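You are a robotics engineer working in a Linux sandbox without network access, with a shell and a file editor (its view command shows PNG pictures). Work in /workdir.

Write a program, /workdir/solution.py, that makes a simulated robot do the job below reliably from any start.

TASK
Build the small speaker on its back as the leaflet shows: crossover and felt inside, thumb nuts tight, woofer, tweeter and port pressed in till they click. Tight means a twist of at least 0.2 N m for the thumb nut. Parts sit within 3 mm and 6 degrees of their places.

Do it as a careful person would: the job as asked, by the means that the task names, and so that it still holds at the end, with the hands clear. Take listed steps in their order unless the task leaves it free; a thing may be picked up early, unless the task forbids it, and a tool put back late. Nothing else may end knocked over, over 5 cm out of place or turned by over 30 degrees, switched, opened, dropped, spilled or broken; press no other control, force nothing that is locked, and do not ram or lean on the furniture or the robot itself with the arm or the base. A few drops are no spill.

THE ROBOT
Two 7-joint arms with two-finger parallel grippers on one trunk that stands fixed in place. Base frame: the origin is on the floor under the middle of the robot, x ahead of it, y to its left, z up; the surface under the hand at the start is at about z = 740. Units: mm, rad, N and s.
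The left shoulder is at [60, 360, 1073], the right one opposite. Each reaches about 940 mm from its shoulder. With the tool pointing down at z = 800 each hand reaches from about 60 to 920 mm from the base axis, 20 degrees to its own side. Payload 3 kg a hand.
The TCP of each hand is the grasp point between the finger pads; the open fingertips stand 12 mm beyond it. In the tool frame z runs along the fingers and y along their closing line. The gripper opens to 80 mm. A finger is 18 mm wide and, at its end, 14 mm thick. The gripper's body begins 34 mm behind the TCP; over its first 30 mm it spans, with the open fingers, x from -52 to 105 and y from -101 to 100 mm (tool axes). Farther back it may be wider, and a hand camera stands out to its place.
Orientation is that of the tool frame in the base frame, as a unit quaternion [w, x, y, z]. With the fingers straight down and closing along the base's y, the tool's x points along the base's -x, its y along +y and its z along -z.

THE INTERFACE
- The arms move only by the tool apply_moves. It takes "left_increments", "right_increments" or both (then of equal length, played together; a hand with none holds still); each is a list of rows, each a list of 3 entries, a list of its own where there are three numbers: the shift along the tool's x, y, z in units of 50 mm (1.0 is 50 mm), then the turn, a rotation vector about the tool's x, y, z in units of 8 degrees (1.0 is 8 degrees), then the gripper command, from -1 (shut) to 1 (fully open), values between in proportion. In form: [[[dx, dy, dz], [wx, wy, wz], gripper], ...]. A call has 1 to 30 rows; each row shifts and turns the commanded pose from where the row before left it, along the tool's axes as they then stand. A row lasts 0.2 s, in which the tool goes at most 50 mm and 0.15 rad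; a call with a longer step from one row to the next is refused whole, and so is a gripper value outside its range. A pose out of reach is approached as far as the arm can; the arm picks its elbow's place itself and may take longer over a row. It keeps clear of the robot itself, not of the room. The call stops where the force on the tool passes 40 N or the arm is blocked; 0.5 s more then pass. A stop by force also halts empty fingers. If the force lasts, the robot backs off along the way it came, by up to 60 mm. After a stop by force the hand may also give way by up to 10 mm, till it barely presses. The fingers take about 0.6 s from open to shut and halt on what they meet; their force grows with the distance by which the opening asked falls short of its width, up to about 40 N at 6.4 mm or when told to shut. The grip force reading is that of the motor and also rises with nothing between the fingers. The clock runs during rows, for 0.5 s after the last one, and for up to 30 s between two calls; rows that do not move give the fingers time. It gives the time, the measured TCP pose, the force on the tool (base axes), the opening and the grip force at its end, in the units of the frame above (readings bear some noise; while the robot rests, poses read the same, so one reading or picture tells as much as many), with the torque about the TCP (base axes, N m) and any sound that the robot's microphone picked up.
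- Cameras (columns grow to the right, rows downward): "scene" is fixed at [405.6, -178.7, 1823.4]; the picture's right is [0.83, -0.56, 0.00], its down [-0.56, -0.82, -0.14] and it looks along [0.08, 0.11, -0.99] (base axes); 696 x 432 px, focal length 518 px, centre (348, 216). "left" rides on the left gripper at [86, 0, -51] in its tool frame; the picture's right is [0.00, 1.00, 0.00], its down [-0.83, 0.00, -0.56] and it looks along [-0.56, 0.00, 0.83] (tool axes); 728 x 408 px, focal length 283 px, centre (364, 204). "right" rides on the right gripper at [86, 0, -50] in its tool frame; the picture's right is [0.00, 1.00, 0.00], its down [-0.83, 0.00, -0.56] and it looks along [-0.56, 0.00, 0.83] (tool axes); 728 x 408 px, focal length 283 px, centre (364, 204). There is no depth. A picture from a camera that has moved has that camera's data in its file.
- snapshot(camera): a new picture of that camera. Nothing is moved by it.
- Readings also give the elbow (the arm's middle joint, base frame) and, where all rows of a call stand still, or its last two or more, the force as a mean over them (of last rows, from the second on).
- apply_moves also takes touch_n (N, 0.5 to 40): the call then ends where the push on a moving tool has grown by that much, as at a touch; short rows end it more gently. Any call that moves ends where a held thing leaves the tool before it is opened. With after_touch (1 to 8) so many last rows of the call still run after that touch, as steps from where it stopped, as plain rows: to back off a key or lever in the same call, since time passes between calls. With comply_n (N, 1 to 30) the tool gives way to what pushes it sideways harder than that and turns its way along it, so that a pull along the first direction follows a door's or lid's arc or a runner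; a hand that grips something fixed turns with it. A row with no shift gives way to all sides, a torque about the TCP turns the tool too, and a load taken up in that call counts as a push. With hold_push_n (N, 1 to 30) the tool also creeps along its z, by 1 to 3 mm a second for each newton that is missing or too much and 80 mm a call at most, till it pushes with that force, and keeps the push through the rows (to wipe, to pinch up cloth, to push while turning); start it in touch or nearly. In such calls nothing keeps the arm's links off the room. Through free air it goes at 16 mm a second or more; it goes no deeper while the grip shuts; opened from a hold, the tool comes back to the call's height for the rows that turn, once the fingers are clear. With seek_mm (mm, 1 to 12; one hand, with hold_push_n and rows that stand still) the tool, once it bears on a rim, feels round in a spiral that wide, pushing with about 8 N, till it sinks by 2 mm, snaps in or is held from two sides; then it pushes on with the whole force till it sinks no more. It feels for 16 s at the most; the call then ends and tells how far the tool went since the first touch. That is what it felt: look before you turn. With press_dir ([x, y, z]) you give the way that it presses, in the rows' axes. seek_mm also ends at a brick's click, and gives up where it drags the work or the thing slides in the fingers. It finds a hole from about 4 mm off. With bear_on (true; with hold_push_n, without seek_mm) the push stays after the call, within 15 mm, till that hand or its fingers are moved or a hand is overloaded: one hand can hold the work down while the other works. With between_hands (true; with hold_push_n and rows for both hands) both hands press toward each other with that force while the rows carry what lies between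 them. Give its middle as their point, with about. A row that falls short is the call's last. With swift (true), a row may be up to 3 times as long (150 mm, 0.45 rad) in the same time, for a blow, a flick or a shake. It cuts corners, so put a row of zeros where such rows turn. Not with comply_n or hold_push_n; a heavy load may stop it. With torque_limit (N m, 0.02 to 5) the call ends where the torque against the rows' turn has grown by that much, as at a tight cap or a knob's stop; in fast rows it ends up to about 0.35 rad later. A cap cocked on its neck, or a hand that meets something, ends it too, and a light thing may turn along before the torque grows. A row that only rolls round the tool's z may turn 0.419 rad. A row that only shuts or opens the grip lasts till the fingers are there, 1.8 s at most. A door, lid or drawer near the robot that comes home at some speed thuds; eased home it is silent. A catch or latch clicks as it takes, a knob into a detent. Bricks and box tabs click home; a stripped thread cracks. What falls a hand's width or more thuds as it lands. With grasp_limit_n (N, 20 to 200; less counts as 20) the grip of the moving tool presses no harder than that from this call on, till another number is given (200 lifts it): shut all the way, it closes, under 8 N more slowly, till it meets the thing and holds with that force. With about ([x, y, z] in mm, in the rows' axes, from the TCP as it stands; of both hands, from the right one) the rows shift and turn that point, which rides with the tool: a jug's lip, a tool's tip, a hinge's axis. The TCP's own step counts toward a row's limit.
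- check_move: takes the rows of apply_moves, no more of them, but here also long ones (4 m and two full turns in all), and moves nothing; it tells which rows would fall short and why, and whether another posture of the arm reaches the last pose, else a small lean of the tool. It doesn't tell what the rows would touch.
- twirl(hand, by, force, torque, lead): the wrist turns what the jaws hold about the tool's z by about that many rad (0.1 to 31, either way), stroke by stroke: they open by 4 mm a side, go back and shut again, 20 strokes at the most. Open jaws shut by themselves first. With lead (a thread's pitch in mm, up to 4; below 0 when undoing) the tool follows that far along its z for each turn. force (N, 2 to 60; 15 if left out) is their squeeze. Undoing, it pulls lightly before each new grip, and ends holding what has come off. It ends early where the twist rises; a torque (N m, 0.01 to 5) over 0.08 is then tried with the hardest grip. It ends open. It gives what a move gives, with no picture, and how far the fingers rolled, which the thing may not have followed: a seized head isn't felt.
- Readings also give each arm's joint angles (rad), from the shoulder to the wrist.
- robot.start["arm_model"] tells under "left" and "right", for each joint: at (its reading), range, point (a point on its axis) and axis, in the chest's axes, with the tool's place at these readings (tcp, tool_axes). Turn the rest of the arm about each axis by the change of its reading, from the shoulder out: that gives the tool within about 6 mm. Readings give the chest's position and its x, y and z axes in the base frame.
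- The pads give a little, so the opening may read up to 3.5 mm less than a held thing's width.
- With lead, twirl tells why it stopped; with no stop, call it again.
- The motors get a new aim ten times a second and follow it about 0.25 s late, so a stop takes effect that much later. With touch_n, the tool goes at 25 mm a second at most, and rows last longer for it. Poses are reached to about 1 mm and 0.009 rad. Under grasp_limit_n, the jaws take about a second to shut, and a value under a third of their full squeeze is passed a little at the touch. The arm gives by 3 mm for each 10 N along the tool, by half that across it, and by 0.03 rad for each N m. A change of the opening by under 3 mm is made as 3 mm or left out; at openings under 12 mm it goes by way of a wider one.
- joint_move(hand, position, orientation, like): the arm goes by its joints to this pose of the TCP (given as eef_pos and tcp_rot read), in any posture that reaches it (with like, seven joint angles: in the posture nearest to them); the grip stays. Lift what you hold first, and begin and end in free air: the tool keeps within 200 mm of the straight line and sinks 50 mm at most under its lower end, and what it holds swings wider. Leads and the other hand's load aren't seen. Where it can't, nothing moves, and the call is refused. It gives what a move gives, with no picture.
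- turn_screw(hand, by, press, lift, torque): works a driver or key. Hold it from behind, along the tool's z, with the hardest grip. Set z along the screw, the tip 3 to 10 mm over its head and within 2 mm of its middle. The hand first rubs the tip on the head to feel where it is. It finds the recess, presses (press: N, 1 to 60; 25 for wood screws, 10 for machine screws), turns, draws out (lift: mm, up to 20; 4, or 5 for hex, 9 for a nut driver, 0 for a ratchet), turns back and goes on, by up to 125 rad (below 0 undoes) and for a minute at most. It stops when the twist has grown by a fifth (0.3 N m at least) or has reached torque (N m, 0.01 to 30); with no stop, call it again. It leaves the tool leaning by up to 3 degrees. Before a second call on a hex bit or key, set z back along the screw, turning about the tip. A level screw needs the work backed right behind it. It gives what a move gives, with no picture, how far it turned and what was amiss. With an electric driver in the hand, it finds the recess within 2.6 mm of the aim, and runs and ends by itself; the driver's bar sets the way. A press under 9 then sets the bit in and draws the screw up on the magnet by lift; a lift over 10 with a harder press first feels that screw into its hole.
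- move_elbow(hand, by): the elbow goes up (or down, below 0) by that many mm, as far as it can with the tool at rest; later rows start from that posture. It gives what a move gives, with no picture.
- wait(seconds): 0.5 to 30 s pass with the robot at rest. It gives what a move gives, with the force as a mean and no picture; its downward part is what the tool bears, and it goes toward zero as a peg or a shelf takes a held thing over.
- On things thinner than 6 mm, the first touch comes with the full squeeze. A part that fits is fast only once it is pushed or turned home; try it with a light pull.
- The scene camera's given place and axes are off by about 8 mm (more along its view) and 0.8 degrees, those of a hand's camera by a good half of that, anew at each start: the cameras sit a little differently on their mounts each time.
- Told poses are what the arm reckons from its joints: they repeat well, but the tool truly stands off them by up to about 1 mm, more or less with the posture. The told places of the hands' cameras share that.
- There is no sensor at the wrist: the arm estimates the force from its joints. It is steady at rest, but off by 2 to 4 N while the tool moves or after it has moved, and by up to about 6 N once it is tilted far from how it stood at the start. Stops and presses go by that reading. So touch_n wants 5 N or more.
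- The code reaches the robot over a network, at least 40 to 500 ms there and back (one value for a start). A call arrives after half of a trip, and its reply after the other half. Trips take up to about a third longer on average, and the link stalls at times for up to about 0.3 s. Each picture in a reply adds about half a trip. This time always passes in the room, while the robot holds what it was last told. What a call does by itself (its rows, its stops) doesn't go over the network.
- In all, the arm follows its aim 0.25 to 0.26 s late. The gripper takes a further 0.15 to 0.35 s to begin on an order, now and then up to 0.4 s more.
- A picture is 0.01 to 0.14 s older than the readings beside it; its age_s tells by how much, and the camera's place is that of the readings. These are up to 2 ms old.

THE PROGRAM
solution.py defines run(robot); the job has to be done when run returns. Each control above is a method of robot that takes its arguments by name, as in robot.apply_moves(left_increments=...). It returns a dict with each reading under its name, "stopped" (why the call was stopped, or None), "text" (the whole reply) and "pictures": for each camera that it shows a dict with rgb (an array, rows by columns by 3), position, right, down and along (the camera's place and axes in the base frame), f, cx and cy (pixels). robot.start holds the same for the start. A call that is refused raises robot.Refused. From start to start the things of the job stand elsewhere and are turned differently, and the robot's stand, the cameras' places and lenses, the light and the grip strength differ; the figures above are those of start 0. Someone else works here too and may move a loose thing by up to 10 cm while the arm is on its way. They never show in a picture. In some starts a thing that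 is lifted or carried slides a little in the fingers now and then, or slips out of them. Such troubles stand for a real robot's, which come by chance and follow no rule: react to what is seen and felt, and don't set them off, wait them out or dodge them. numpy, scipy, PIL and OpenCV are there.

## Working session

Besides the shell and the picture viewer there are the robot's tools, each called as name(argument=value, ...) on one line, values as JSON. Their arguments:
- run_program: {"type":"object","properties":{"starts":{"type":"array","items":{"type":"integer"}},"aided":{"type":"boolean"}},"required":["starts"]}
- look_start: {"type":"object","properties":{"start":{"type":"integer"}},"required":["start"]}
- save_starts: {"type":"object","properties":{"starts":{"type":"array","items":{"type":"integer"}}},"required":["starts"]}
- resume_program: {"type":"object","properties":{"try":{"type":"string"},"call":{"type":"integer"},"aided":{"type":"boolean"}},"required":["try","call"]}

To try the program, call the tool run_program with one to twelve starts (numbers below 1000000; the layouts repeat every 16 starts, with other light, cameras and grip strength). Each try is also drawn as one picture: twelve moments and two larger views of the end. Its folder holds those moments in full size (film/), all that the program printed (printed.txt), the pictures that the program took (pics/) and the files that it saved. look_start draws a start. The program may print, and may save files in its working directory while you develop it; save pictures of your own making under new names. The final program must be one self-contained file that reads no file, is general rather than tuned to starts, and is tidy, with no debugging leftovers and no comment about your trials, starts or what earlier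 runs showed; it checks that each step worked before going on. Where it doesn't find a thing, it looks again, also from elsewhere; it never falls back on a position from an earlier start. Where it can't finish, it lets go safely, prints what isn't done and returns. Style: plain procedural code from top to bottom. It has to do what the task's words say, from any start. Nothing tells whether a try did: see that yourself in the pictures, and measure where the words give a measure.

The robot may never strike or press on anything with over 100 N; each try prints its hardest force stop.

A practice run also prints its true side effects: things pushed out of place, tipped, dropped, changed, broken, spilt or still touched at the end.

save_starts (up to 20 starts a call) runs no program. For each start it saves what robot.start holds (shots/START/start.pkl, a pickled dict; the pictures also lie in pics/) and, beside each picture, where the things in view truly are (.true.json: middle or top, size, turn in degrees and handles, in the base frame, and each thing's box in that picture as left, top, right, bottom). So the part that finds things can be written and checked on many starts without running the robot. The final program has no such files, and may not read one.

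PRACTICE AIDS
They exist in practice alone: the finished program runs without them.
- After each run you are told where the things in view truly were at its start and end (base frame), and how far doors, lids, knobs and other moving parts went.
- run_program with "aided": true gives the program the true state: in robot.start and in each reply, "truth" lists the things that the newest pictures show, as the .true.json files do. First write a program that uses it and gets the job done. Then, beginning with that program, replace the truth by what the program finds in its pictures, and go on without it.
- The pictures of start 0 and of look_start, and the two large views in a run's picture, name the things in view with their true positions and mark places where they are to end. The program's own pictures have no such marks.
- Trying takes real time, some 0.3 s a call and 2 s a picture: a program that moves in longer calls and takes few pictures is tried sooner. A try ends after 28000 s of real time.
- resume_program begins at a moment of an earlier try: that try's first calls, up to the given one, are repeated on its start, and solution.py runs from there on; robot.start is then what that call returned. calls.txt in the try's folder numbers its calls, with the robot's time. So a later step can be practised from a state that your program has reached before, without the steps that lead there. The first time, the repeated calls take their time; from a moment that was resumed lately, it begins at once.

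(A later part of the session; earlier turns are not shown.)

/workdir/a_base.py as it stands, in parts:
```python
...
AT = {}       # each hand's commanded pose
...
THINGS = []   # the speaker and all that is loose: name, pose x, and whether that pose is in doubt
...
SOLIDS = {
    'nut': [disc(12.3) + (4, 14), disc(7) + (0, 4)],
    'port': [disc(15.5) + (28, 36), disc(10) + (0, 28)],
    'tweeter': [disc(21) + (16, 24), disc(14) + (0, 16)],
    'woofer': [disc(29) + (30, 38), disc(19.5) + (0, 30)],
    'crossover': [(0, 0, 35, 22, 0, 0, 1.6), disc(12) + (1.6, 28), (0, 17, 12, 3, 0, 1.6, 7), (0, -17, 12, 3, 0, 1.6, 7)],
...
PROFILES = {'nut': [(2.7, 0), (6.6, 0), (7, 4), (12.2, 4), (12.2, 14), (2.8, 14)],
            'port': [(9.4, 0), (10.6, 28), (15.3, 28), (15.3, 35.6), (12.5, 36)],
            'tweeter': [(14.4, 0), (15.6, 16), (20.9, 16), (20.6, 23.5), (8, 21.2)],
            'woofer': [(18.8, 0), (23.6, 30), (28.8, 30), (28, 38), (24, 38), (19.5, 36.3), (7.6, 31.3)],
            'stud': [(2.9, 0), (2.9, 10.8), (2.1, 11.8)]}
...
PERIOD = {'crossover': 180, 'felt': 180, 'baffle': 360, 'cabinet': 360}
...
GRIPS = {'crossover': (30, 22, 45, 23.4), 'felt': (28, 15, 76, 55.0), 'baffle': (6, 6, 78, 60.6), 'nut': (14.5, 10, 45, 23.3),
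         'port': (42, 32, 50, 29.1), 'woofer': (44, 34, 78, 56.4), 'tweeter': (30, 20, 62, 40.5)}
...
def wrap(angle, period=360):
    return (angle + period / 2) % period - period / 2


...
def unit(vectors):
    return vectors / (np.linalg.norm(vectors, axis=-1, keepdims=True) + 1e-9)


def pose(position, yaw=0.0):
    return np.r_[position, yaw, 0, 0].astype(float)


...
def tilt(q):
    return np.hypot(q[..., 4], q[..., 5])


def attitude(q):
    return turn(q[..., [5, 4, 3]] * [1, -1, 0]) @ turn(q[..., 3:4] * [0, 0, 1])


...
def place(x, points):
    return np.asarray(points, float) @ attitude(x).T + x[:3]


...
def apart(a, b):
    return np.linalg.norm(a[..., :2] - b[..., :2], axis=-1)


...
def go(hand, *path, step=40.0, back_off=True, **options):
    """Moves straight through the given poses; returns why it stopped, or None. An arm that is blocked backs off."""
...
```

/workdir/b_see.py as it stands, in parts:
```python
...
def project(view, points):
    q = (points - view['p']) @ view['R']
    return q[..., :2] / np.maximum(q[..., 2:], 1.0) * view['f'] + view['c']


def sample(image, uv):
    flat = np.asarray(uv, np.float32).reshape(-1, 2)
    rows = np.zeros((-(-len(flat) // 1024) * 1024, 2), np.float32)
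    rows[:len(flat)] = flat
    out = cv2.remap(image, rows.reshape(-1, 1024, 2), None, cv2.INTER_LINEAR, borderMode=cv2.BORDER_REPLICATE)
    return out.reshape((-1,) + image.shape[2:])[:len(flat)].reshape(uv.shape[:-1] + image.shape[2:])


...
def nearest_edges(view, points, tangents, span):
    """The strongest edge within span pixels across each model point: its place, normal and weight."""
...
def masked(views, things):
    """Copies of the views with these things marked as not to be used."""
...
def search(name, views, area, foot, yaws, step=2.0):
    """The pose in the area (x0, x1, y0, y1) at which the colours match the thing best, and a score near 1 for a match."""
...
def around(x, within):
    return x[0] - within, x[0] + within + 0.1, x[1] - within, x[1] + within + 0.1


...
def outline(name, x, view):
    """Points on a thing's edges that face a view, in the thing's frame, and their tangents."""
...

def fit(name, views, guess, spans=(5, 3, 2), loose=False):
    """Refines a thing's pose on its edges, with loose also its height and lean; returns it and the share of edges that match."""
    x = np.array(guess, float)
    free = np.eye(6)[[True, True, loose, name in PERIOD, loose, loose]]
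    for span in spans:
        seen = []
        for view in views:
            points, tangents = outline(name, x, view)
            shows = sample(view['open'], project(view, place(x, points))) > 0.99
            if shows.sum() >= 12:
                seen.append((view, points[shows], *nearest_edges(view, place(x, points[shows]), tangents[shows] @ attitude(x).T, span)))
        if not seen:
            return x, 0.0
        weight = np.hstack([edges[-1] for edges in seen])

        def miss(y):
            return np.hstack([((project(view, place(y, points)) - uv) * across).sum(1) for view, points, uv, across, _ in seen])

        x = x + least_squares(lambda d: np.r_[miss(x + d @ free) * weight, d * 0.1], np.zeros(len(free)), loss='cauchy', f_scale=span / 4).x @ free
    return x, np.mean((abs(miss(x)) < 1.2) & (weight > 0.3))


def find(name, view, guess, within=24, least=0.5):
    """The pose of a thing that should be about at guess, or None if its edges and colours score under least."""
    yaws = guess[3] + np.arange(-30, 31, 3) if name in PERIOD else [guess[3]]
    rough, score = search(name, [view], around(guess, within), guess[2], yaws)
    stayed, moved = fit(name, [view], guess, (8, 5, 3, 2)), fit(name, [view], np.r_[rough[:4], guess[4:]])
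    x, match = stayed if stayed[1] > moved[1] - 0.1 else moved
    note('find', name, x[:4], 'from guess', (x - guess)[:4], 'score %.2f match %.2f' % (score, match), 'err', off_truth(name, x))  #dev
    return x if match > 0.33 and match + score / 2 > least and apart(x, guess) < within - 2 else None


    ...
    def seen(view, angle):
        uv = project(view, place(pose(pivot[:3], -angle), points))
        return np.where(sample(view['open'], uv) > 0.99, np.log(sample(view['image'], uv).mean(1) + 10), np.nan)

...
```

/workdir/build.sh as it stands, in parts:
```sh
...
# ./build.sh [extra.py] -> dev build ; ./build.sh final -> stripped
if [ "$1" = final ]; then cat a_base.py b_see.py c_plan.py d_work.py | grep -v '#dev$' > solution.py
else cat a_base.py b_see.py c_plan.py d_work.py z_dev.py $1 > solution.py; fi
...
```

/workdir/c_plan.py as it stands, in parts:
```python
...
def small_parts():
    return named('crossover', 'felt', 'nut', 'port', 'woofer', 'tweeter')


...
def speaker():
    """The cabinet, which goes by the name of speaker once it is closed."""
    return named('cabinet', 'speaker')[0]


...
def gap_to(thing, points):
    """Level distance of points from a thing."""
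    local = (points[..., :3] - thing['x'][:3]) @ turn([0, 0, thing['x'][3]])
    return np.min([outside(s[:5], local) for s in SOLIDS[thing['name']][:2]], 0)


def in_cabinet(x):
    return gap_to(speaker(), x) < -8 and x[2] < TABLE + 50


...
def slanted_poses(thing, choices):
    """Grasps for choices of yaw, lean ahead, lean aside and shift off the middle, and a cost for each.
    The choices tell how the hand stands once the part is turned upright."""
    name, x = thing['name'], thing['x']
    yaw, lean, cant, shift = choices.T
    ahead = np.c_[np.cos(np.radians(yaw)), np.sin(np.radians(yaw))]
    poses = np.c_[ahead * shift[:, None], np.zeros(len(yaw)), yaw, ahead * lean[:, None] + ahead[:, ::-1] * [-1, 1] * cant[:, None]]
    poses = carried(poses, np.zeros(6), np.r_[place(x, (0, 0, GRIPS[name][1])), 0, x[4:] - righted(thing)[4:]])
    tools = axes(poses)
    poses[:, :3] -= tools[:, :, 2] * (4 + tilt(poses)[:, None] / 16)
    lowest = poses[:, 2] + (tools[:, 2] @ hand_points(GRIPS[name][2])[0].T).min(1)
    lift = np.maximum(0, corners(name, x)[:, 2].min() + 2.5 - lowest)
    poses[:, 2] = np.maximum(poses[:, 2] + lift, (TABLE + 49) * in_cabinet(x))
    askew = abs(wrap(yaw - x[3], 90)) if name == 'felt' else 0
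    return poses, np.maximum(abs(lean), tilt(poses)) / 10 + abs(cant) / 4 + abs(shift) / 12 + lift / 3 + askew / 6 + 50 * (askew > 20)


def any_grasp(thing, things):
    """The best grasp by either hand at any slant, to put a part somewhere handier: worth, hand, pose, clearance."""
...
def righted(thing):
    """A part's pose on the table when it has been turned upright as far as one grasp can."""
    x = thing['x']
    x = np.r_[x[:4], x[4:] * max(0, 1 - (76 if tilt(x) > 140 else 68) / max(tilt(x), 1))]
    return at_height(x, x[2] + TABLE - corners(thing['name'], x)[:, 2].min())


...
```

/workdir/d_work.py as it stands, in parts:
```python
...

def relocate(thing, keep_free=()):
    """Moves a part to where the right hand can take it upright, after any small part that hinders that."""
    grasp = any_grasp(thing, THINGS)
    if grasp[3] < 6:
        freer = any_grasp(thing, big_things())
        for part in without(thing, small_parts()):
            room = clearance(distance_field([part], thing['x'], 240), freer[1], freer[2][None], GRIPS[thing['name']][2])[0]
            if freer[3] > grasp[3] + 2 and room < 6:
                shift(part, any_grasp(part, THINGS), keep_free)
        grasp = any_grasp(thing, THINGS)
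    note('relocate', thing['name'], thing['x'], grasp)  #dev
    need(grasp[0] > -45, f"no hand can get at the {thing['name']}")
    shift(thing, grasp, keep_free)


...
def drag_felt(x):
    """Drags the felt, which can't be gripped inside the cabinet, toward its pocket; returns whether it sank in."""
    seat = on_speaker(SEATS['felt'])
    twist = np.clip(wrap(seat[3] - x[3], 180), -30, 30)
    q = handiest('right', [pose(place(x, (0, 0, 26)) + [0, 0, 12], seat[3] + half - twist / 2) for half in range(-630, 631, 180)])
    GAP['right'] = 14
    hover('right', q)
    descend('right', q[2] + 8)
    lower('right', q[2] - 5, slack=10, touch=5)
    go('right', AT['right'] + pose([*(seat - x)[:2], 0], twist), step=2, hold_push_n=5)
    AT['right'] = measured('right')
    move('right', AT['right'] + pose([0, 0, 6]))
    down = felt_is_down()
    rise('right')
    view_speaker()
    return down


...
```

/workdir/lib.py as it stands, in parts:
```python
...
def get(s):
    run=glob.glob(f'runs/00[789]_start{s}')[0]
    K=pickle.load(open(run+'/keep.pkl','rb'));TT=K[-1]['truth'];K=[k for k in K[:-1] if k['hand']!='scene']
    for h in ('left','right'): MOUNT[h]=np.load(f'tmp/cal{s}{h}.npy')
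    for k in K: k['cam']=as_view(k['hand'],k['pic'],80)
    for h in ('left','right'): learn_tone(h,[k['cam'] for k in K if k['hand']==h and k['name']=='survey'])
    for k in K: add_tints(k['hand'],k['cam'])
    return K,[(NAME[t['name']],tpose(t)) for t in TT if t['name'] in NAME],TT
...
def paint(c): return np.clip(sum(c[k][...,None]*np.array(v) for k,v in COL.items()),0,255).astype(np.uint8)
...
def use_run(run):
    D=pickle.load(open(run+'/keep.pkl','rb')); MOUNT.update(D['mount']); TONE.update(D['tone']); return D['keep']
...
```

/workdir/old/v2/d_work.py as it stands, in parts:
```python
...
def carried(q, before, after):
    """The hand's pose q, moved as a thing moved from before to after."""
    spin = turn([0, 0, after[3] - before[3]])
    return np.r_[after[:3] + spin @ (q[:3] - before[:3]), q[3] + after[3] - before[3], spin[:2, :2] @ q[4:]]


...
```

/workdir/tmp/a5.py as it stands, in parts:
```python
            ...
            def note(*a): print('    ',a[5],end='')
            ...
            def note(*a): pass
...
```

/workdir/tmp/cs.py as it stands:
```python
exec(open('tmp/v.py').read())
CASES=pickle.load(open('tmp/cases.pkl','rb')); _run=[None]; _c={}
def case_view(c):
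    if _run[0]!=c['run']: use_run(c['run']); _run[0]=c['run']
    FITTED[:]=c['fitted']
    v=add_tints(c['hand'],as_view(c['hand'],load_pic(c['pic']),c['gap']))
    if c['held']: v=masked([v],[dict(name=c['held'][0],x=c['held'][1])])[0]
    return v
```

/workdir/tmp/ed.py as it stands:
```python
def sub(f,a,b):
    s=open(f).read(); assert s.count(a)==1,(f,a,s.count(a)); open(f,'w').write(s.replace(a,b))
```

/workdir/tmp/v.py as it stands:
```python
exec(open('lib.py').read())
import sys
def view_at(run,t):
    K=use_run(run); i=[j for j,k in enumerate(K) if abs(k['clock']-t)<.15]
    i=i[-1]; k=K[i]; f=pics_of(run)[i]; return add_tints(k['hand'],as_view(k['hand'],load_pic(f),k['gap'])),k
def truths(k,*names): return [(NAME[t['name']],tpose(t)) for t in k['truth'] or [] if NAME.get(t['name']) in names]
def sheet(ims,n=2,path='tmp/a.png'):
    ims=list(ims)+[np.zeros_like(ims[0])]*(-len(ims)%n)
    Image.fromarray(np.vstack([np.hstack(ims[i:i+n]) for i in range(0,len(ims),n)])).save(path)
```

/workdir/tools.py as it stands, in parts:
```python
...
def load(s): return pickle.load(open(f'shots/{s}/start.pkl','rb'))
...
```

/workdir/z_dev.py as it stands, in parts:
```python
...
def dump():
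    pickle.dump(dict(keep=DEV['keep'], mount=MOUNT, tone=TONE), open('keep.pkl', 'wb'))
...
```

View /workdir/tmp/a.png

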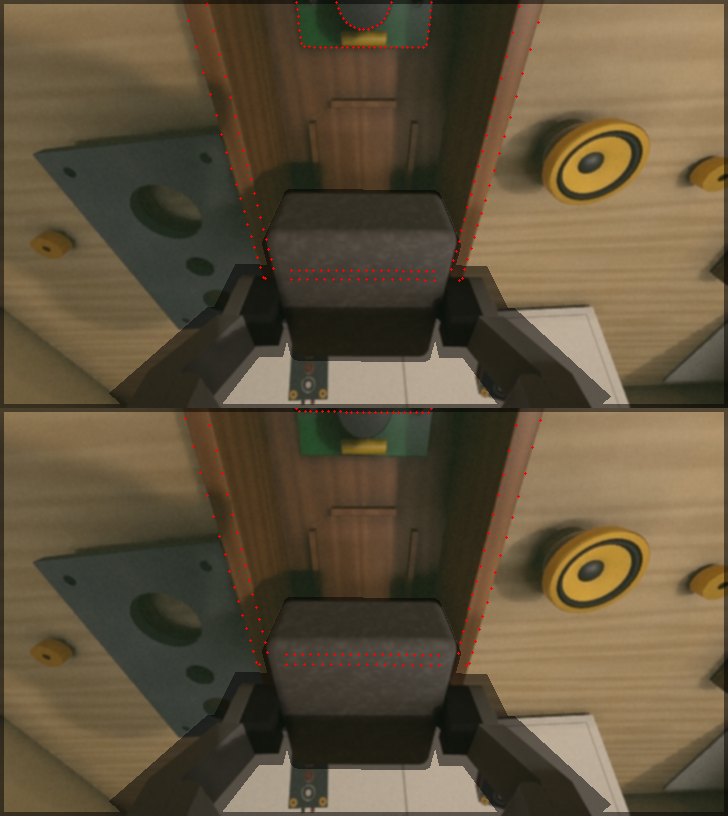

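```bash
cd /workdir && cat e6.py; grep -nE "^ *[0-9]+.* 23[89]\.[0-9]" runs/035_start38/calls.txt | head -3; head -3 runs/035_start38/calls.txt; awk '$1>343 && $1<365' runs/035_start38/trace.txt | sed -e 's/ elb .*\] \[[^]]*\] / /' -e 's/ T \[[^]]*\]//' | cut -c1-170; cat tmp/t10.py | head -30
```

```text
def run(robot):
    STATE.update(robot=robot, reply=robot.start, held=None, clicked=False)
    for hand in SHOULDER:
        AT[hand], GAP[hand] = measured(hand), 80
    def felt(msg):
        r = robot.snapshot(camera='right')
        print(msg, STATE['reply']['clock'], [(t['centre'], t['tilt']) for t in r['truth'] if t['name'] == 'felt block'], reading('right', 'grip_width'), reading('right', 'finger_force'))
    GAP['right'] = 0
    felt('start')
    grip('right', 59); felt('opened')
    play('right', [((0, 0, -15), (0, 0, 0)), ((0, 0, 0), (0, 0, 0))]); felt('up 15')
    play('right', [((0, 0, 15), (0, 0, 0)), ((0, 0, -15), (0, 0, 0)), ((0, 0, 0), (0, 0, 0))]); felt('down up 15')
    play('right', [((0, 0, -49), (0, 0, 0)), ((0, 0, 0), (0, 0, 0))]); felt('up 49')
    play('right', [((0, 0, 49), (0, 0, 0)), ((0, 0, -49), (0, 0, 0))]); felt('down up 49')
    grip('right', 80); felt('wide')
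102:102 239.0 s apply_moves
1 1.9 s apply_moves
2 2.8 s apply_moves
3 4.7 s apply_moves
 343.6 right 0 joint [ 696.  -157.   905.    54.8    0.1    0.1] F [0.4, 0.2, 0.9] w 80.0 0.2 None []
 351.8 right 9 {} [ 719.3 -123.6  899.6   -5.2   -0.    -0. ] F [-1.0, -0.7, -0.7] w 13.4 0.1 None []
 356.5 right 20 {'touch_n': 9} [ 719.3 -123.3  804.    -5.    -0.    -0. ] F [0.5, 1.4, 0.9] w 13.4 0.0 None []
 357.9 right 3 {'touch_n': 5} [ 719.7 -123.2  797.2   -5.    -0.    -0. ] F [-0.6, -0.1, 0.2] w 13.4 0.1 stopped in row 3 (right hand): the force on the tool changed by a
 360.8 right 11 {'hold_push_n': 5} [ 740.7 -124.3  793.9   -5.4   -0.2   -0.1] F [-3.5, -0.5, 5.3] w 13.4 0.0 None []
 361.8 right 1 {} [ 741.4 -125.1  798.3   -5.4   -0.2   -0.1] F [0.8, 0.1, -1.5] w 13.4 0.0 None []
 363.1 right 3 {'touch_n': 5} [ 741.4 -125.   794.2   -5.4   -0.2   -0.1] F [1.6, 0.1, 0.4] w 13.4 0.0 stopped in row 3 (right hand): the force on the tool changed by as 
 364.0 right 1 {} [ 741.2 -125.   797.5   -5.4   -0.1   -0.1] F [0.8, 0.0, 0.2] w 13.4 0.1 None []
exec(open('tmp/cs.py').read())
R={}
for c in CASES:
    n=c['name']
    if n not in sys.argv[1:] or c['tilt']>3 or apart(c['guess'],c['true'])>10: continue
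    v=case_view(c)
    x,m=fit(n,[v],c['guess'],(5,3,2) if c['kind']=='hand' else (8,5,3,2))
    sunk=max(fit(n,[v],c['guess']-pose([0,0,d]))[1] for d in (4,7,11)) if c['kind']=='hand' else 0
    d=(x-c['true'])[:3]@v['tool']
    R.setdefault((n,c['kind']),[]).append([d[0],d[1],m,sunk,(c['guess']-c['true'])[2]])
for k,r in R.items():
    r=np.array(r); g=r[abs(r[:,-1])<1.6]; print(k,len(g))
    for o in (0,): print('   mean',g[:,o:o+2].mean(0),'sd',g[:,o:o+2].std(0),'max %.1f'%np.hypot(g[:,o],g[:,o+1]).max(),'match',np.percentile(g[:,o+2],[0,10,50]),'margin',np.percentile(g[:,o+2]-g[:,o+3],[0,10,50]))
    for b in r[abs(r[:,-1])>=1.6]: print('      off',b)
```

```bash
cd /workdir && for r in runs/028_start60 runs/034_start38 runs/034_start42 runs/029* runs/030* runs/031*; do [ -f $r/log.txt ] && { echo $r; grep -E "EXAMINE felt|CONFIRM felt" $r/log.txt | cut -c1-120 | head -6; }; done
```

```text
runs/028_start60
 167.3 CONFIRM felt [ 2.9 -0.4  0.  -0.9  0.   0. ] [1.5 0.6 0.  0. ] tilt 0
 266.1 EXAMINE felt [ 619.3 -125.1  753.1   87.9    0.     0.2] [ 1.3 -0.1  1.1 -1.1] tilt 0
runs/034_start38
 474.1 EXAMINE felt [ 735.9 -131.   756.2   85.1    0.8   -9.7] [-0.3 -0.8 -0.  -0.9] tilt 9
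 509.2 EXAMINE felt [ 737.7 -127.2  756.    84.8    0.9   -8.8] [-0.5 -1.2 -0.2 -0.2] tilt 8
 535.2 CONFIRM felt [ 0.3 -2.1  0.   0.2  0.   0. ] [-0.7  1.1  0.  -0.1] tilt 0
runs/034_start42
 633.9 EXAMINE felt [ 579.  -111.4  755.9   88.6    0.3   -8.9] [-0.  -0.4 -0.2 -0.4] tilt 9
 667.6 EXAMINE felt [ 579.5 -109.9  756.    88.3    0.1   -8.6] [ 0.4  0.  -0.1 -0.7] tilt 8
 691.8 CONFIRM felt [ 0.5 -2.4  0.   0.2  0.   0. ] [ 0.2  2.7  0.  -0.6] tilt 0
runs/031_start48
```

```bash
cd /workdir && python - <<'E'
import sys; sys.path.insert(0,'tmp')
from ed import sub
sub('b_see.py', '''    stayed, moved = fit(name, [view], guess, (8, 5, 3, 2)), fit(name, [view], np.r_[rough[:4], guess[4:]])
    x, match = stayed if stayed[1] > moved[1] - 0.1 else moved
''', '''    stayed, moved = fit(name, [view], guess, (8, 5, 3, 2)), fit(name, [view], np.r_[rough[:4], guess[4:]])
    support = [match * len(visible_outline(name, x, view)[0]) for x, match in (stayed, moved)]
    x, match = stayed if support[0] > 0.86 * support[1] else moved
''')
sub('b_see.py', '''def fit(name, views''', '''def visible_outline(name, x, view):
    """The part of the outline that lies in the picture and isn't masked."""
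    points, tangents = outline(name, x, view)
    shows = sample(view['open'], project(view, place(x, points))) > 0.99
    return points[shows], tangents[shows]


def fit(name, views''')
sub('b_see.py', '''            points, tangents = outline(name, x, view)
            shows = sample(view['open'], project(view, place(x, points))) > 0.99
            if shows.sum() >= 12:
                seen.append((view, points[shows], *nearest_edges(view, place(x, points[shows]), tangents[shows] @ attitude(x).T, span)))
''', '''            points, tangents = visible_outline(name, x, view)
            if len(points) >= 12:
                seen.append((view, points, *nearest_edges(view, place(x, points), tangents @ attitude(x).T, span)))
''')
sub('d_work.py', '''    go('right', AT['right'] + pose([*(seat - x)[:2], 0], twist), step=2, hold_push_n=5)
''', '''    pull = (seat - x)[:2] + 7 * unit((seat - x)[:2])
    go('right', AT['right'] + pose([*pull, 0], twist), step=2, hold_push_n=5)
''')
sub('c_plan.py', '''    poses = carried(poses, np.zeros(6), np.r_[place(x, (0, 0, GRIPS[name][1])), 0, x[4:] - righted(thing)[4:]])
''', '''    waist = SOLIDS[name][0][6] / 2 if thing.get('cramped') else GRIPS[name][1]
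    poses = carried(poses, np.zeros(6), np.r_[place(x, (0, 0, waist)), 0, x[4:] - righted(thing)[4:]])
''')
sub('c_plan.py', "+ lift / 3 + askew", "+ lift / 3 + np.maximum(lift - 8, 0) + askew")
sub('c_plan.py', '''    """A part's pose on the table when it has been turned upright as far as one grasp can."""
    x = thing['x']
    x = np.r_[x[:4], x[4:] * max(0, 1 - (76 if tilt(x) > 140 else 68) / max(tilt(x), 1))]
''', '''    """A part's pose on the table when it has been turned upright as far as one grasp can, or not at all if it lies cramped."""
    x = thing['x']
    angle = 0 if thing.get('cramped') else 76 if tilt(x) > 140 else 68
    x = np.r_[x[:4], x[4:] * max(0, 1 - angle / max(tilt(x), 1))]
''')
sub('d_work.py', '''def relocate(thing, keep_free=()):
    """Moves a part to where the right hand can take it upright, after any small part that hinders that."""
    grasp = any_grasp(thing, THINGS)
''', '''def relocate(thing, keep_free=()):
    """Moves a part to where the right hand can take it upright, after any small part that hinders that.
    A toppled part with no room for the hand to turn it is only brought into the clear."""
    thing['cramped'] = False
    grasp = any_grasp(thing, THINGS)
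    if grasp[0] < 1 and thing['name'] in PROFILES and tilt(thing['x']) > 20:
        thing['cramped'] = True
        plain = any_grasp(thing, THINGS)
        thing['cramped'] = plain[0] > grasp[0] + 2
        grasp = plain if thing['cramped'] else grasp
''')
sub('d_work.py', "note('relocate', thing['name'], thing['x'], grasp)", "note('relocate', thing['name'], thing['x'], 'CRAMPED' * int(thing['cramped']), '%.1f %s %s %.1f' % grasp)")
E
cat > tmp/q2.py <<'E'
exec(open('tmp/v.py').read())
for run,t,x in (('035_start42',784.2,[759.5,-181.2,754.6,0,176.6,38.8]),('035_start42',1777.9,[671.5,0.9,764.7,0,179.6,-0.1]),('035_start42',1850.4,[676.8,-14.5,764.4,0,180.1,3.6]),('035_start50',852.6,[696.8,-200.4,752.7,0,35.6,-85.6]),('035_start54',633.3,[561.5,-18.2,752.7,0,-65.2,61.8])):
    K=use_run('runs/'+run); k=[k for k in K if k['clock']<t+.1][-1]; THINGS[:]=k['things']; x=np.array(x,float)
    th=min(small_parts(),key=lambda t:apart(t['x'],x)); th['x']=x
    print(run,th['name'],'gap %.0f'%gap_to(speaker(),place(x,(0,0,SOLIDS[th['name']][0][6]/2))))
    for th['cramped'] in False,True: print('   %.1f %s %s %.1f'%any_grasp(th,THINGS))
E
python tmp/q2.py
```

```text
035_start42 nut gap 45
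   -20.9 right [ 757.59 -183.55  771.08   -2.69   20.67   24.02] 3.1
   3.9 right [ 760.85 -181.16  759.03   15.42  -14.7    -0.24] 7.6
035_start42 tweeter gap 46
   -28.7 right [668.74   3.1  775.84  11.9   25.99 -21.87] 1.9
   8.5 left [671.57   2.65 757.62 -95.35  -1.72 -19.59] 13.3
035_start42 tweeter gap 31
   -59.5 left [673.51 -12.53 770.69  -0.5   32.38 -19.08] -15.7
   6.4 right [676.28 -10.44 757.99  97.42   5.3  -39.04] 12.9
035_start50 nut gap 35
   -76.6 right [ 694.96 -188.26  773.65  -35.83  -19.69  -28.81] -27.0
   6.1 right [ 694.38 -197.61  757.71  -84.58   -2.61   35.89] 11.3
035_start54 nut gap 42
   -66.2 right [571.94 -28.51 757.92 -46.97 -29.91  32.19] -30.1
   9.8 left [566.57 -22.35 757.2  -89.67   0.19  -8.41] 13.3
```

```bash
cd /workdir && cat tmp/cs.py && sed -n 1,40p tmp/ds.py
```

```text
exec(open('tmp/v.py').read())
CASES=pickle.load(open('tmp/cases.pkl','rb')); _run=[None]; _c={}
def case_view(c):
    if _run[0]!=c['run']: use_run(c['run']); _run[0]=c['run']
    FITTED[:]=c['fitted']
    v=add_tints(c['hand'],as_view(c['hand'],load_pic(c['pic']),c['gap']))
    if c['held']: v=masked([v],[dict(name=c['held'][0],x=c['held'][1])])[0]
    return v
# gathers every find / in hand case of aided runs -> tmp/cases.pkl
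exec(open('tmp/v.py').read())
import re
def vec(s): return np.array([float(v) for v in s.replace(',',' ').split()])
cases=[]
for run in sorted(sum((glob.glob(g) for g in sys.argv[1:]),[])):
    K=pickle.load(open(run+'/keep.pkl','rb'))['keep']; P=pics_of(run); i=None; hand_x=None
    for l in open(run+'/log.txt'):
        w=l.split()
        if w[1]=='pic': i=int(w[2]); hand_x=None; continue
        if w[1]=='find' or w[1:3]==['in','hand']:
            kind='find' if w[1]=='find' else 'hand'; name=w[2] if kind=='find' else w[3]
            v=re.findall(r'\[(.*?)\]',l); x=vec(v[0]); g=x-vec(v[1]); g=np.r_[g,0,0][:6]
            T=[t for t in K[i]['truth'] or [] if NAME.get(t['name'])==name]
            if not T: continue
            t=min(T,key=lambda t:apart(np.array(t['centre']),g))
            cases.append(dict(run=run,pic=P[i],i=i,hand=K[i]['hand'],gap=K[i]['gap'],fitted=K[i]['fitted'],kind=kind,name=name,guess=g,true=tpose(t),tilt=t['tilt'],held=hand_x,clock=K[i]['clock'],
                 cab=[tpose(t) for t in K[i]['truth'] if t['name']=='speaker cabinet'], others=[(NAME[o['name']],tpose(o)) for o in K[i]['truth'] if o['name'] in NAME and o is not t]))
            if kind=='hand': hand_x=(name,x)
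pickle.dump(cases,open('tmp/cases.pkl','wb'))
import collections; print(collections.Counter((c['kind'],c['name']) for c in cases))
```

```bash
cd /workdir && python tmp/ds.py 'runs/028*' 'runs/032*' 'runs/034*' 'runs/035*' && cat > tmp/t11.py <<'E'
exec(open('tmp/cs.py').read())
R={}
for j,c in enumerate(CASES):
    if c['kind']!='find' or j%2!=int(sys.argv[1]): continue
    n=c['name']; v=case_view(c); THINGS[:]=[dict(name='cabinet',x=c['cab'][0] if c['cab'] else pose([0,0,740]))]
    x=find(n,v,c['guess']); far=apart(c['guess'],c['true'])>18 or c['tilt']>5
    e=None if x is None else apart(x,c['true'])
    R.setdefault((n,bool(c['held'])),[]).append(-1 if e is None else e)
    if (e is None and not far) or (e is not None and e>3.3): print(c['run'][5:],c['clock'],n,'held' if c['held'] else '',e,'guess off %.1f'%apart(c['guess'],c['true']),'tilt',c['tilt'])
for k,r in sorted(R.items()): r=np.array(r); print(k,len(r),(r<0).sum(),np.percentile(r[r>=0],[50,90,100]))
E
(python tmp/t11.py 0 > tmp/o0.txt 2>&1 & python tmp/t11.py 1 > tmp/o1.txt 2>&1; wait); cat tmp/o0.txt tmp/o1.txt
```

```text
Counter({('find', 'baffle'): 327, ('find', 'cabinet'): 252, ('find', 'nut'): 162, ('hand', 'nut'): 142, ('find', 'felt'): 74, ('find', 'crossover'): 68, ('hand', 'crossover'): 64, ('hand', 'baffle'): 58, ('hand', 'tweeter'): 57, ('find', 'tweeter'): 52, ('hand', 'woofer'): 50, ('hand', 'felt'): 48, ('hand', 'port'): 48, ('find', 'port'): 32, ('find', 'woofer'): 30})
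032_start56 204.0 cabinet held 3.576915157645063 guess off 0.1 tilt 0
('baffle', False) 112 0 [0.9  1.61 2.18]
('baffle', True) 58 0 [0.72 1.6  2.13]
('cabinet', False) 86 0 [1.35 1.91 2.25]
('cabinet', True) 32 0 [1.06 1.52 3.58]
('crossover', False) 35 3 [0.89 1.73 3.05]
('felt', False) 39 3 [0.97 1.83 3.15]
('nut', False) 79 1 [0.67 1.28 1.9 ]
('port', False) 17 0 [0.83 1.44 1.8 ]
('tweeter', False) 25 0 [0.83 1.31 1.68]
('woofer', False) 15 0 [0.81 1.66 2.09]
028_start48 369.4 cabinet held 7.501593144428362 guess off 1.2 tilt 0
('baffle', False) 89 0 [0.83 1.7  2.44]
('baffle', True) 68 0 [0.77 1.51 2.24]
('cabinet', False) 96 0 [1.34 1.91 2.41]
('cabinet', True) 38 0 [0.78 1.87 7.5 ]
('crossover', False) 33 0 [0.96 2.31 2.87]
('felt', False) 35 1 [0.95 1.8  2.38]
('nut', False) 83 1 [0.7  1.41 2.43]
('port', False) 15 0 [0.81 1.29 1.74]
('tweeter', False) 27 0 [0.8  1.49 1.87]
('woofer', False) 15 0 [0.68 0.94 0.98]
```

```bash
cd /workdir && cat > tmp/t12.py <<'E'
exec(open('tmp/cs.py').read())
for j,c in enumerate(CASES):
    if c['kind']!='find' or c['name']!='cabinet' or not c['held'] or c['held'][0]!='felt': continue
    n=c['name']; v=case_view(c); g=c['guess']
    rough,score=search(n,[v],around(g,24),g[2],g[3]+np.arange(-30,31,3))
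    F=fit(n,[v],g,(8,5,3,2)),fit(n,[v],np.r_[rough[:4],0,0]),fit(n,[v],g,(5,3,2))
    E=lambda x:((x-c['true'])[:3]@attitude(g))[:2]
    print(c['run'][5:],'g',E(g),*['| %s m%.2f n%d'%(E(x),m,m*len(visible_outline(n,x,v)[0])) for x,m in F],'sc %.2f'%score)
E
python tmp/t12.py
```

```text
028_start48 g [-0.4  1.2] | [-0.3   0.56] m0.83 n85 | [-0.32  0.56] m0.82 n84 | [-0.3   0.56] m0.82 n84 sc 0.30
028_start49 g [0.1 0.1] | [0.33 0.37] m0.91 n98 | [ 0.17 -4.39] m0.31 n34 | [0.33 0.37] m0.90 n97 sc 0.30
028_start51 g [0.44 0.1 ] | [0.62 1.86] m0.69 n61 | [ 0.59 23.19] m0.68 n34 | [0.63 1.86] m0.66 n58 sc 0.28
028_start55 g [-0.18 -0.25] | [0.24 0.02] m0.90 n102 | [ 0.28 -4.76] m0.43 n50 | [0.24 0.02] m0.90 n102 sc 0.30
028_start57 g [0.01 0.5 ] | [0.76 1.01] m0.76 n83 | [ 1.02 -4.64] m0.31 n35 | [0.77 1.01] m0.77 n84 sc 0.31
028_start60 g [0.88 1.42] | [0.71 1.08] m0.91 n95 | [ 0.75 -1.92] m0.29 n31 | [0.71 1.08] m0.91 n95 sc 0.35
028_start61 g [-0.49  1.81] | [-0.49  1.  ] m0.85 n93 | [-0.4  -2.34] m0.35 n39 | [-0.5  1. ] m0.85 n93 sc 0.34
028_start62 g [-0.1  0.4] | [-0.16  0.63] m0.92 n102 | [-0.04 -3.06] m0.32 n36 | [-0.16  0.63] m0.92 n102 sc 0.32
032_start50 g [0.18 0.7 ] | [0.67 0.3 ] m0.72 n81 | [-18.63 -13.65] m0.16 n20 | [0.66 0.3 ] m0.72 n81 sc 0.34
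032_start52 g [-0.06 -1.42] | [ 1.   -2.01] m0.77 n89 | [ 16.13 -15.49] m0.19 n22 | [ 1.01 -2.01] m0.77 n89 sc 0.35
032_start53 g [-1.36 -1.35] | [-1.35 -0.5 ] m0.92 n101 | [-1.4  -4.17] m0.34 n38 | [-1.35 -0.5 ] m0.92 n101 sc 0.34
032_start54 g [ 0.61 -1.08] | [ 0.57 -0.08] m0.47 n47 | [-0.55 12.44] m0.39 n32 | [ 0.61 -0.04] m0.49 n49 sc 0.26
032_start56 g [0.18 0.5 ] | [0.09 0.64] m0.95 n105 | [-18.65  -8.99] m0.24 n29 | [0.09 0.64] m0.95 n105 sc 0.35
032_start58 g [-0.4   0.19] | [-0.1  -0.21] m0.86 n98 | [-0.49 -3.03] m0.36 n40 | [-0.1  -0.22] m0.86 n98 sc 0.33
032_start59 g [-0.05 -0.07] | [-0.17  0.24] m0.94 n102 | [ 20.73 -20.05] m0.19 n23 | [-0.17  0.24] m0.94 n102 sc 0.33
032_start63 g [-0.62 -1.15] | [-0.59 -0.82] m0.89 n98 | [-0.57 -4.36] m0.34 n38 | [-0.59 -0.82] m0.89 n98 sc 0.35
032_start65 g [-1.77 -1.54] | [-0.88 -0.96] m0.78 n89 | [ 15.27 -14.68] m0.18 n22 | [-0.89 -0.96] m0.78 n89 sc 0.39
032_start71 g [-0.38  1.71] | [0.02 0.82] m0.86 n95 | [0.02 0.82] m0.86 n96 | [0.02 0.82] m0.86 n96 sc 0.33
035_start38 g [-1.48 -1.16] | [-0.96 -0.44] m0.67 n72 | [-1.07 19.02] m0.82 n67 | [-0.95 -0.44] m0.65 n70 sc 0.28
035_start42 g [0.28 1.  ] | [0.63 0.68] m0.90 n90 | [0.63 0.68] m0.90 n90 | [0.63 0.68] m0.90 n90 sc 0.30
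035_start50 g [-0.03  0.89] | [0.72 0.2 ] m0.77 n85 | [-17.94 -13.28] m0.14 n18 | [0.72 0.2 ] m0.77 n85 sc 0.34
035_start54 g [ 0.24 -1.7 ] | [ 0.36 -0.53] m0.56 n58 | [-0.42 11.67] m0.41 n34 | [ 0.34 -0.49] m0.54 n56 sc 0.31
```

```bash
cd /workdir && sed -i "s/c\['held'\]\[0\]!='felt'/c['held'][0]!='baffle'/" tmp/t12.py && python tmp/t12.py | cut -c1-150
```

```text
028_start48 g [-0.5  1.1] | [-0.89  1.89] m0.49 n46 | [-0.24  7.5 ] m0.60 n58 | [-0.89  1.84] m0.48 n45 sc 0.32
028_start49 g [0.3 0.2] | [0.55 0.4 ] m0.59 n57 | [-4.29  0.1 ] m0.19 n19 | [0.55 0.41] m0.59 n57 sc 0.34
028_start51 g [0.78 0.72] | [0.71 0.7 ] m0.67 n63 | [-2.54 22.04] m0.21 n21 | [0.71 0.7 ] m0.67 n63 sc 0.33
028_start55 g [ 0.07 -0.59] | [ 0.11 -0.35] m0.73 n69 | [ 8.18 -0.83] m0.35 n41 | [ 0.11 -0.35] m0.73 n69 sc 0.31
028_start55 g [ 0.07 -0.59] | [ 0.76 -0.49] m0.61 n57 | [ 8.83 -0.41] m0.35 n40 | [ 0.77 -0.49] m0.61 n57 sc 0.30
028_start57 g [0.21 0.59] | [-0.42  1.11] m0.52 n47 | [7.01 0.78] m0.25 n27 | [-0.42  1.1 ] m0.54 n49 sc 0.28
028_start57 g [0.31 0.69] | [-0.15  1.2 ] m0.48 n45 | [7.17 0.83] m0.29 n32 | [-0.15  1.2 ] m0.49 n46 sc 0.31
028_start60 g [1.27 1.62] | [-1.03  0.71] m0.74 n64 | [3.5  2.77] m0.35 n32 | [-0.62  1.  ] m0.54 n47 sc 0.36
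028_start61 g [-0.36  1.52] | [-1.33  0.2 ] m0.74 n65 | [ 2.97 -0.34] m0.38 n40 | [-1.33  0.2 ] m0.76 n67 sc 0.34
028_start62 g [-0.4  0.1] | [ 0.07 -0.16] m0.76 n70 | [-5.3   0.34] m0.25 n27 | [ 0.06 -0.16] m0.73 n67 sc 0.37
032_start50 g [0.19 0.6 ] | [-0.58 -1.44] m0.59 n55 | [ 3.56 -2.16] m0.21 n21 | [-0.56  0.41] m0.58 n55 sc 0.31
032_start53 g [-0.94 -1.52] | [-0.94 -0.95] m0.47 n47 | [ 2.6  -0.86] m0.27 n28 | [-0.96 -1.88] m0.49 n49 sc 0.38
032_start54 g [ 1.   -0.84] | [0.97 0.15] m0.60 n58 | [-3.81  0.87] m0.24 n24 | [0.97 0.16] m0.60 n58 sc 0.36
032_start56 g [-0.08 -0.11] | [-0.64  0.53] m0.44 n43 | [3.57 0.17] m0.50 n53 | [-0.64  0.52] m0.46 n45 sc 0.33
032_start58 g [-0.49 -0.02] | [ 0.43 -0.92] m0.81 n76 | [-5.51 -0.66] m0.37 n38 | [ 0.43 -0.93] m0.81 n76 sc 0.37
032_start59 g [-0.26 -0.13] | [-0.26 -0.59] m0.53 n48 | [ 3.82 -0.57] m0.35 n38 | [-0.27 -0.58] m0.53 n48 sc 0.37
032_start63 g [-1.07 -1.51] | [-0.62 -1.24] m0.40 n40 | [ 4.73 -1.93] m0.15 n16 | [-0.99 -1.44] m0.45 n45 sc 0.31
032_start65 g [-1.57 -1.23] | [-1.11 -2.05] m0.80 n74 | [-6.9  -1.78] m0.32 n37 | [-1.11 -2.06] m0.80 n74 sc 0.38
032_start71 g [-0.78  1.06] | [0.3  0.72] m0.67 n66 | [ 3.67 -0.2 ] m0.26 n27 | [0.29 0.71] m0.63 n62 sc 0.36
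034_start38 g [-1.34 -1.65] | [-1.57 -1.03] m0.45 n44 | [-7.9  -0.53] m0.19 n20 | [-1.57 -1.03] m0.45 n44 sc 0.23
035_start38 g [-1.24 -0.44] | [-1.39 -0.2 ] m0.48 n46 | [-9.39  1.44] m0.17 n18 | [-1.39 -0.26] m0.48 n46 sc 0.18
035_start42 g [0.07 1.4 ] | [1.25 0.02] m0.64 n57 | [-2.75  5.65] m0.14 n12 | [1.25 0.03] m0.64 n57 sc 0.35
035_start50 g [0.59 0.42] | [-0.26 -1.28] m0.58 n55 | [ 7.47 -1.15] m0.18 n22 | [-0.26 -1.29] m0.58 n55 sc 0.29
035_start54 g [ 0.54 -1.58] | [ 0.72 -0.43] m0.61 n58 | [-3.86 -0.74] m0.30 n30 | [ 0.73 -0.44] m0.60 n58 sc 0.29
```

```bash
cd /workdir && cat > tmp/t13.py <<'E'
exec(open('tmp/cs.py').read())
R=[]; dice=np.random.default_rng(int(sys.argv[1]))
for j,c in enumerate(CASES):
    if c['kind']!='find' or j%2!=int(sys.argv[1]) or c['tilt']>3 or apart(c['guess'],c['true'])>12: continue
    n=c['name']; v=case_view(c); THINGS[:]=[dict(name='cabinet',x=c['cab'][0] if c['cab'] else pose([0,0,740]))]
    for off in 0,1:
        g=c['guess']+pose([*unit(dice.normal(size=2))*off*dice.uniform(3,12),0],off*dice.normal()*2*(n in PERIOD))
        rough,score=search(n,[v],around(g,24),g[2],g[3]+np.arange(-30,31,3) if n in PERIOD else [g[3]])
        F=fit(n,[v],g,(8,5,3,2)),fit(n,[v],np.r_[rough[:4],0,0])
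        R.append((n,bool(c['held']),off,score,*[v for x,m in F for v in (apart(x,c['true']),m,m*len(visible_outline(n,x,v)[0]))]))
pickle.dump(R,open('tmp/r13_%s.pkl'%sys.argv[1],'wb'))
E
(timeout 570 python tmp/t13.py 0 & timeout 570 python tmp/t13.py 1; wait); cat > tmp/t14.py <<'E'
import pickle,numpy as np
R=sum((pickle.load(open('tmp/r13_%d.pkl'%i,'rb')) for i in (0,1)),[])
rules={'share':lambda s,a,b:a[1]>b[1]-.1,'.86':lambda s,a,b:a[2]>.86*b[2],'.67':lambda s,a,b:a[2]>.67*b[2],'sc':lambda s,a,b:a[2]>min(.86,.3+s)*b[2],'sc2':lambda s,a,b:a[2]>min(.9,.35+s)*b[2]}
for key in sorted({r[:3] for r in R}):
    out=[]
    for nm,f in rules.items():
        bad=none=0; N=0
        for r in R:
            if r[:3]!=key: continue
            s,a,b=r[3],r[4:7],r[7:10]; x=a if f(s,a,b) else b; N+=1
            if not(x[1]>.33 and x[1]+s/2>.5): none+=1
            elif x[0]>3.2: bad+=1
        out.append(f'{nm}: bad {bad} none {none}')
    print(key,N,' | '.join(out))
E
python tmp/t14.py
```

```text
Traceback (most recent call last):
  File "/workdir/tmp/t13.py", line 10, in <module>
    R.append((n,bool(c['held']),off,score,*[v for x,m in F for v in (apart(x,c['true']),m,m*len(visible_outline(n,x,v)[0]))]))
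                                                                                                                    ^
UnboundLocalError: cannot access local variable 'v' where it is not associated with a value
Traceback (most recent call last):
  File "/workdir/tmp/t13.py", line 10, in <module>
    R.append((n,bool(c['held']),off,score,*[v for x,m in F for v in (apart(x,c['true']),m,m*len(visible_outline(n,x,v)[0]))]))
                                                                                                                    ^
UnboundLocalError: cannot access local variable 'v' where it is not associated with a value
Traceback (most recent call last):
  File "/workdir/tmp/t14.py", line 2, in <module>
    R=sum((pickle.load(open('tmp/r13_%d.pkl'%i,'rb')) for i in (0,1)),[])
  File "/workdir/tmp/t14.py", line 2, in <genexpr>
    R=sum((pickle.load(open('tmp/r13_%d.pkl'%i,'rb')) for i in (0,1)),[])
                       ~~~~^^^^^^^^^^^^^^^^^^^^^^^^^
FileNotFoundError: [Errno 2] No such file or directory: 'tmp/r13_0.pkl'
```

```bash
cd /workdir && sed -i 's/\*\[v for x,m in F for v in/*[w for x,m in F for w in/' tmp/t13.py && (timeout 570 python tmp/t13.py 0 & timeout 570 python tmp/t13.py 1; wait); python tmp/t14.py
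```

```text
('baffle', False, 0) 201 share: bad 0 none 0 | .86: bad 0 none 0 | .67: bad 1 none 0 | sc: bad 0 none 0 | sc2: bad 0 none 0
('baffle', False, 1) 201 share: bad 0 none 3 | .86: bad 0 none 3 | .67: bad 1 none 3 | sc: bad 0 none 3 | sc2: bad 0 none 3
('baffle', True, 0) 126 share: bad 0 none 0 | .86: bad 0 none 0 | .67: bad 0 none 0 | sc: bad 0 none 0 | sc2: bad 0 none 0
('baffle', True, 1) 126 share: bad 13 none 17 | .86: bad 14 none 15 | .67: bad 14 none 17 | sc: bad 12 none 17 | sc2: bad 14 none 15
('cabinet', False, 0) 182 share: bad 0 none 0 | .86: bad 0 none 0 | .67: bad 0 none 0 | sc: bad 0 none 0 | sc2: bad 0 none 0
('cabinet', False, 1) 182 share: bad 3 none 0 | .86: bad 3 none 0 | .67: bad 36 none 0 | sc: bad 3 none 0 | sc2: bad 2 none 0
('cabinet', True, 0) 70 share: bad 2 none 0 | .86: bad 2 none 0 | .67: bad 0 none 0 | sc: bad 0 none 0 | sc2: bad 0 none 0
('cabinet', True, 1) 70 share: bad 25 none 13 | .86: bad 24 none 13 | .67: bad 26 none 15 | sc: bad 25 none 16 | sc2: bad 24 none 15
('crossover', False, 0) 65 share: bad 0 none 0 | .86: bad 0 none 0 | .67: bad 0 none 0 | sc: bad 0 none 0 | sc2: bad 0 none 0
('crossover', False, 1) 65 share: bad 0 none 0 | .86: bad 0 none 0 | .67: bad 0 none 0 | sc: bad 0 none 0 | sc2: bad 0 none 0
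('felt', False, 0) 70 share: bad 0 none 0 | .86: bad 0 none 0 | .67: bad 0 none 0 | sc: bad 0 none 0 | sc2: bad 0 none 0
('felt', False, 1) 70 share: bad 20 none 5 | .86: bad 20 none 5 | .67: bad 25 none 5 | sc: bad 20 none 5 | sc2: bad 20 none 5
('nut', False, 0) 160 share: bad 0 none 0 | .86: bad 0 none 0 | .67: bad 0 none 0 | sc: bad 0 none 0 | sc2: bad 0 none 0
('nut', False, 1) 160 share: bad 0 none 1 | .86: bad 0 none 1 | .67: bad 0 none 1 | sc: bad 0 none 1 | sc2: bad 0 none 1
('port', False, 0) 32 share: bad 0 none 0 | .86: bad 0 none 0 | .67: bad 0 none 0 | sc: bad 0 none 0 | sc2: bad 0 none 0
('port', False, 1) 32 share: bad 0 none 0 | .86: bad 0 none 0 | .67: bad 0 none 0 | sc: bad 0 none 0 | sc2: bad 0 none 0
('tweeter', False, 0) 52 share: bad 0 none 0 | .86: bad 0 none 0 | .67: bad 0 none 0 | sc: bad 0 none 0 | sc2: bad 0 none 0
('tweeter', False, 1) 52 share: bad 0 none 0 | .86: bad 0 none 0 | .67: bad 1 none 0 | sc: bad 0 none 0 | sc2: bad 0 none 0
('woofer', False, 0) 30 share: bad 0 none 0 | .86: bad 0 none 0 | .67: bad 0 none 0 | sc: bad 0 none 0 | sc2: bad 0 none 0
('woofer', False, 1) 30 share: bad 0 none 0 | .86: bad 0 none 0 | .67: bad 0 none 0 | sc: bad 0 none 0 | sc2: bad 0 none 0
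```

```bash
cd /workdir && cat > tmp/t15.py <<'E'
exec(open('tmp/cs.py').read())
ims=[]
for j,c in enumerate(CASES):
    if c['kind']!='find' or c['name']!='felt' or c['tilt']>3 or apart(c['guess'],c['true'])>12: continue
    n=c['name']; v=case_view(c); THINGS[:]=[dict(name='cabinet',x=c['cab'][0] if c['cab'] else pose([0,0,740]))]
    if in_cabinet(c['guess']): continue
    g=c['guess']; rough,score=search(n,[v],around(g,24),g[2],g[3]+np.arange(-30,31,3))
    print('%s:%.1f/%.0f/%.2f'%(c['run'][5:],apart(rough,c['true']),wrap(rough[3]-c['true'][3],180),score),end='  ')
    if apart(rough,c['true'])>5 and len(ims)<8: ims+=[cv2.resize(v['image'].astype(np.uint8),None,fx=.5,fy=.5),cv2.resize(paint(v),None,fx=.5,fy=.5)]
sheet(ims,4)
E
python tmp/t15.py
```

```text
028_start48:4.2/-2/0.55  028_start48:24.6/17/0.33  028_start49:1.0/3/0.35  028_start49:3.2/9/0.46  028_start51:2.2/10/0.36  028_start51:2.0/0/0.71  028_start55:4.1/0/0.97  028_start55:21.2/18/0.37  028_start55:26.7/6/0.51  028_start57:18.2/-28/0.43  028_start57:28.3/12/0.46  028_start60:3.6/3/0.47  028_start60:34.7/-15/0.34  028_start61:2.2/-31/0.58  028_start61:5.0/6/0.71  028_start62:13.4/-31/0.51  028_start62:9.5/19/0.15  032_start50:3.9/-3/0.52  032_start50:32.5/7/0.29  032_start52:1.0/-3/0.74  032_start52:10.0/3/0.64  032_start53:25.2/9/0.47  032_start54:6.7/7/0.38  032_start54:3.2/0/0.70  032_start56:8.2/8/0.31  032_start56:3.2/4/0.46  032_start58:1.4/-2/0.72  032_start58:31.1/-12/0.30  032_start59:13.6/12/0.52  032_start59:4.1/5/0.26  032_start63:10.0/3/0.30  032_start63:31.1/9/0.35  032_start65:4.1/9/0.35  032_start65:3.9/-0/0.45  032_start71:3.0/-3/0.84  032_start71:22.2/15/0.46  034_start38:15.0/-29/0.26  034_start38:5.8/-2/0.74  034_start42:1.0/-2/0.77  034_start42:33.9/-12/0.31  035_start38:13.4/16/0.24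  035_start38:5.4/1/0.74  035_start42:33.4/-24/0.28  035_start42:5.4/3/0.59  035_start50:4.5/12/0.54  035_start50:5.8/12/0.48  035_start54:5.8/4/0.33  035_start54:8.5/4/0.68  
```

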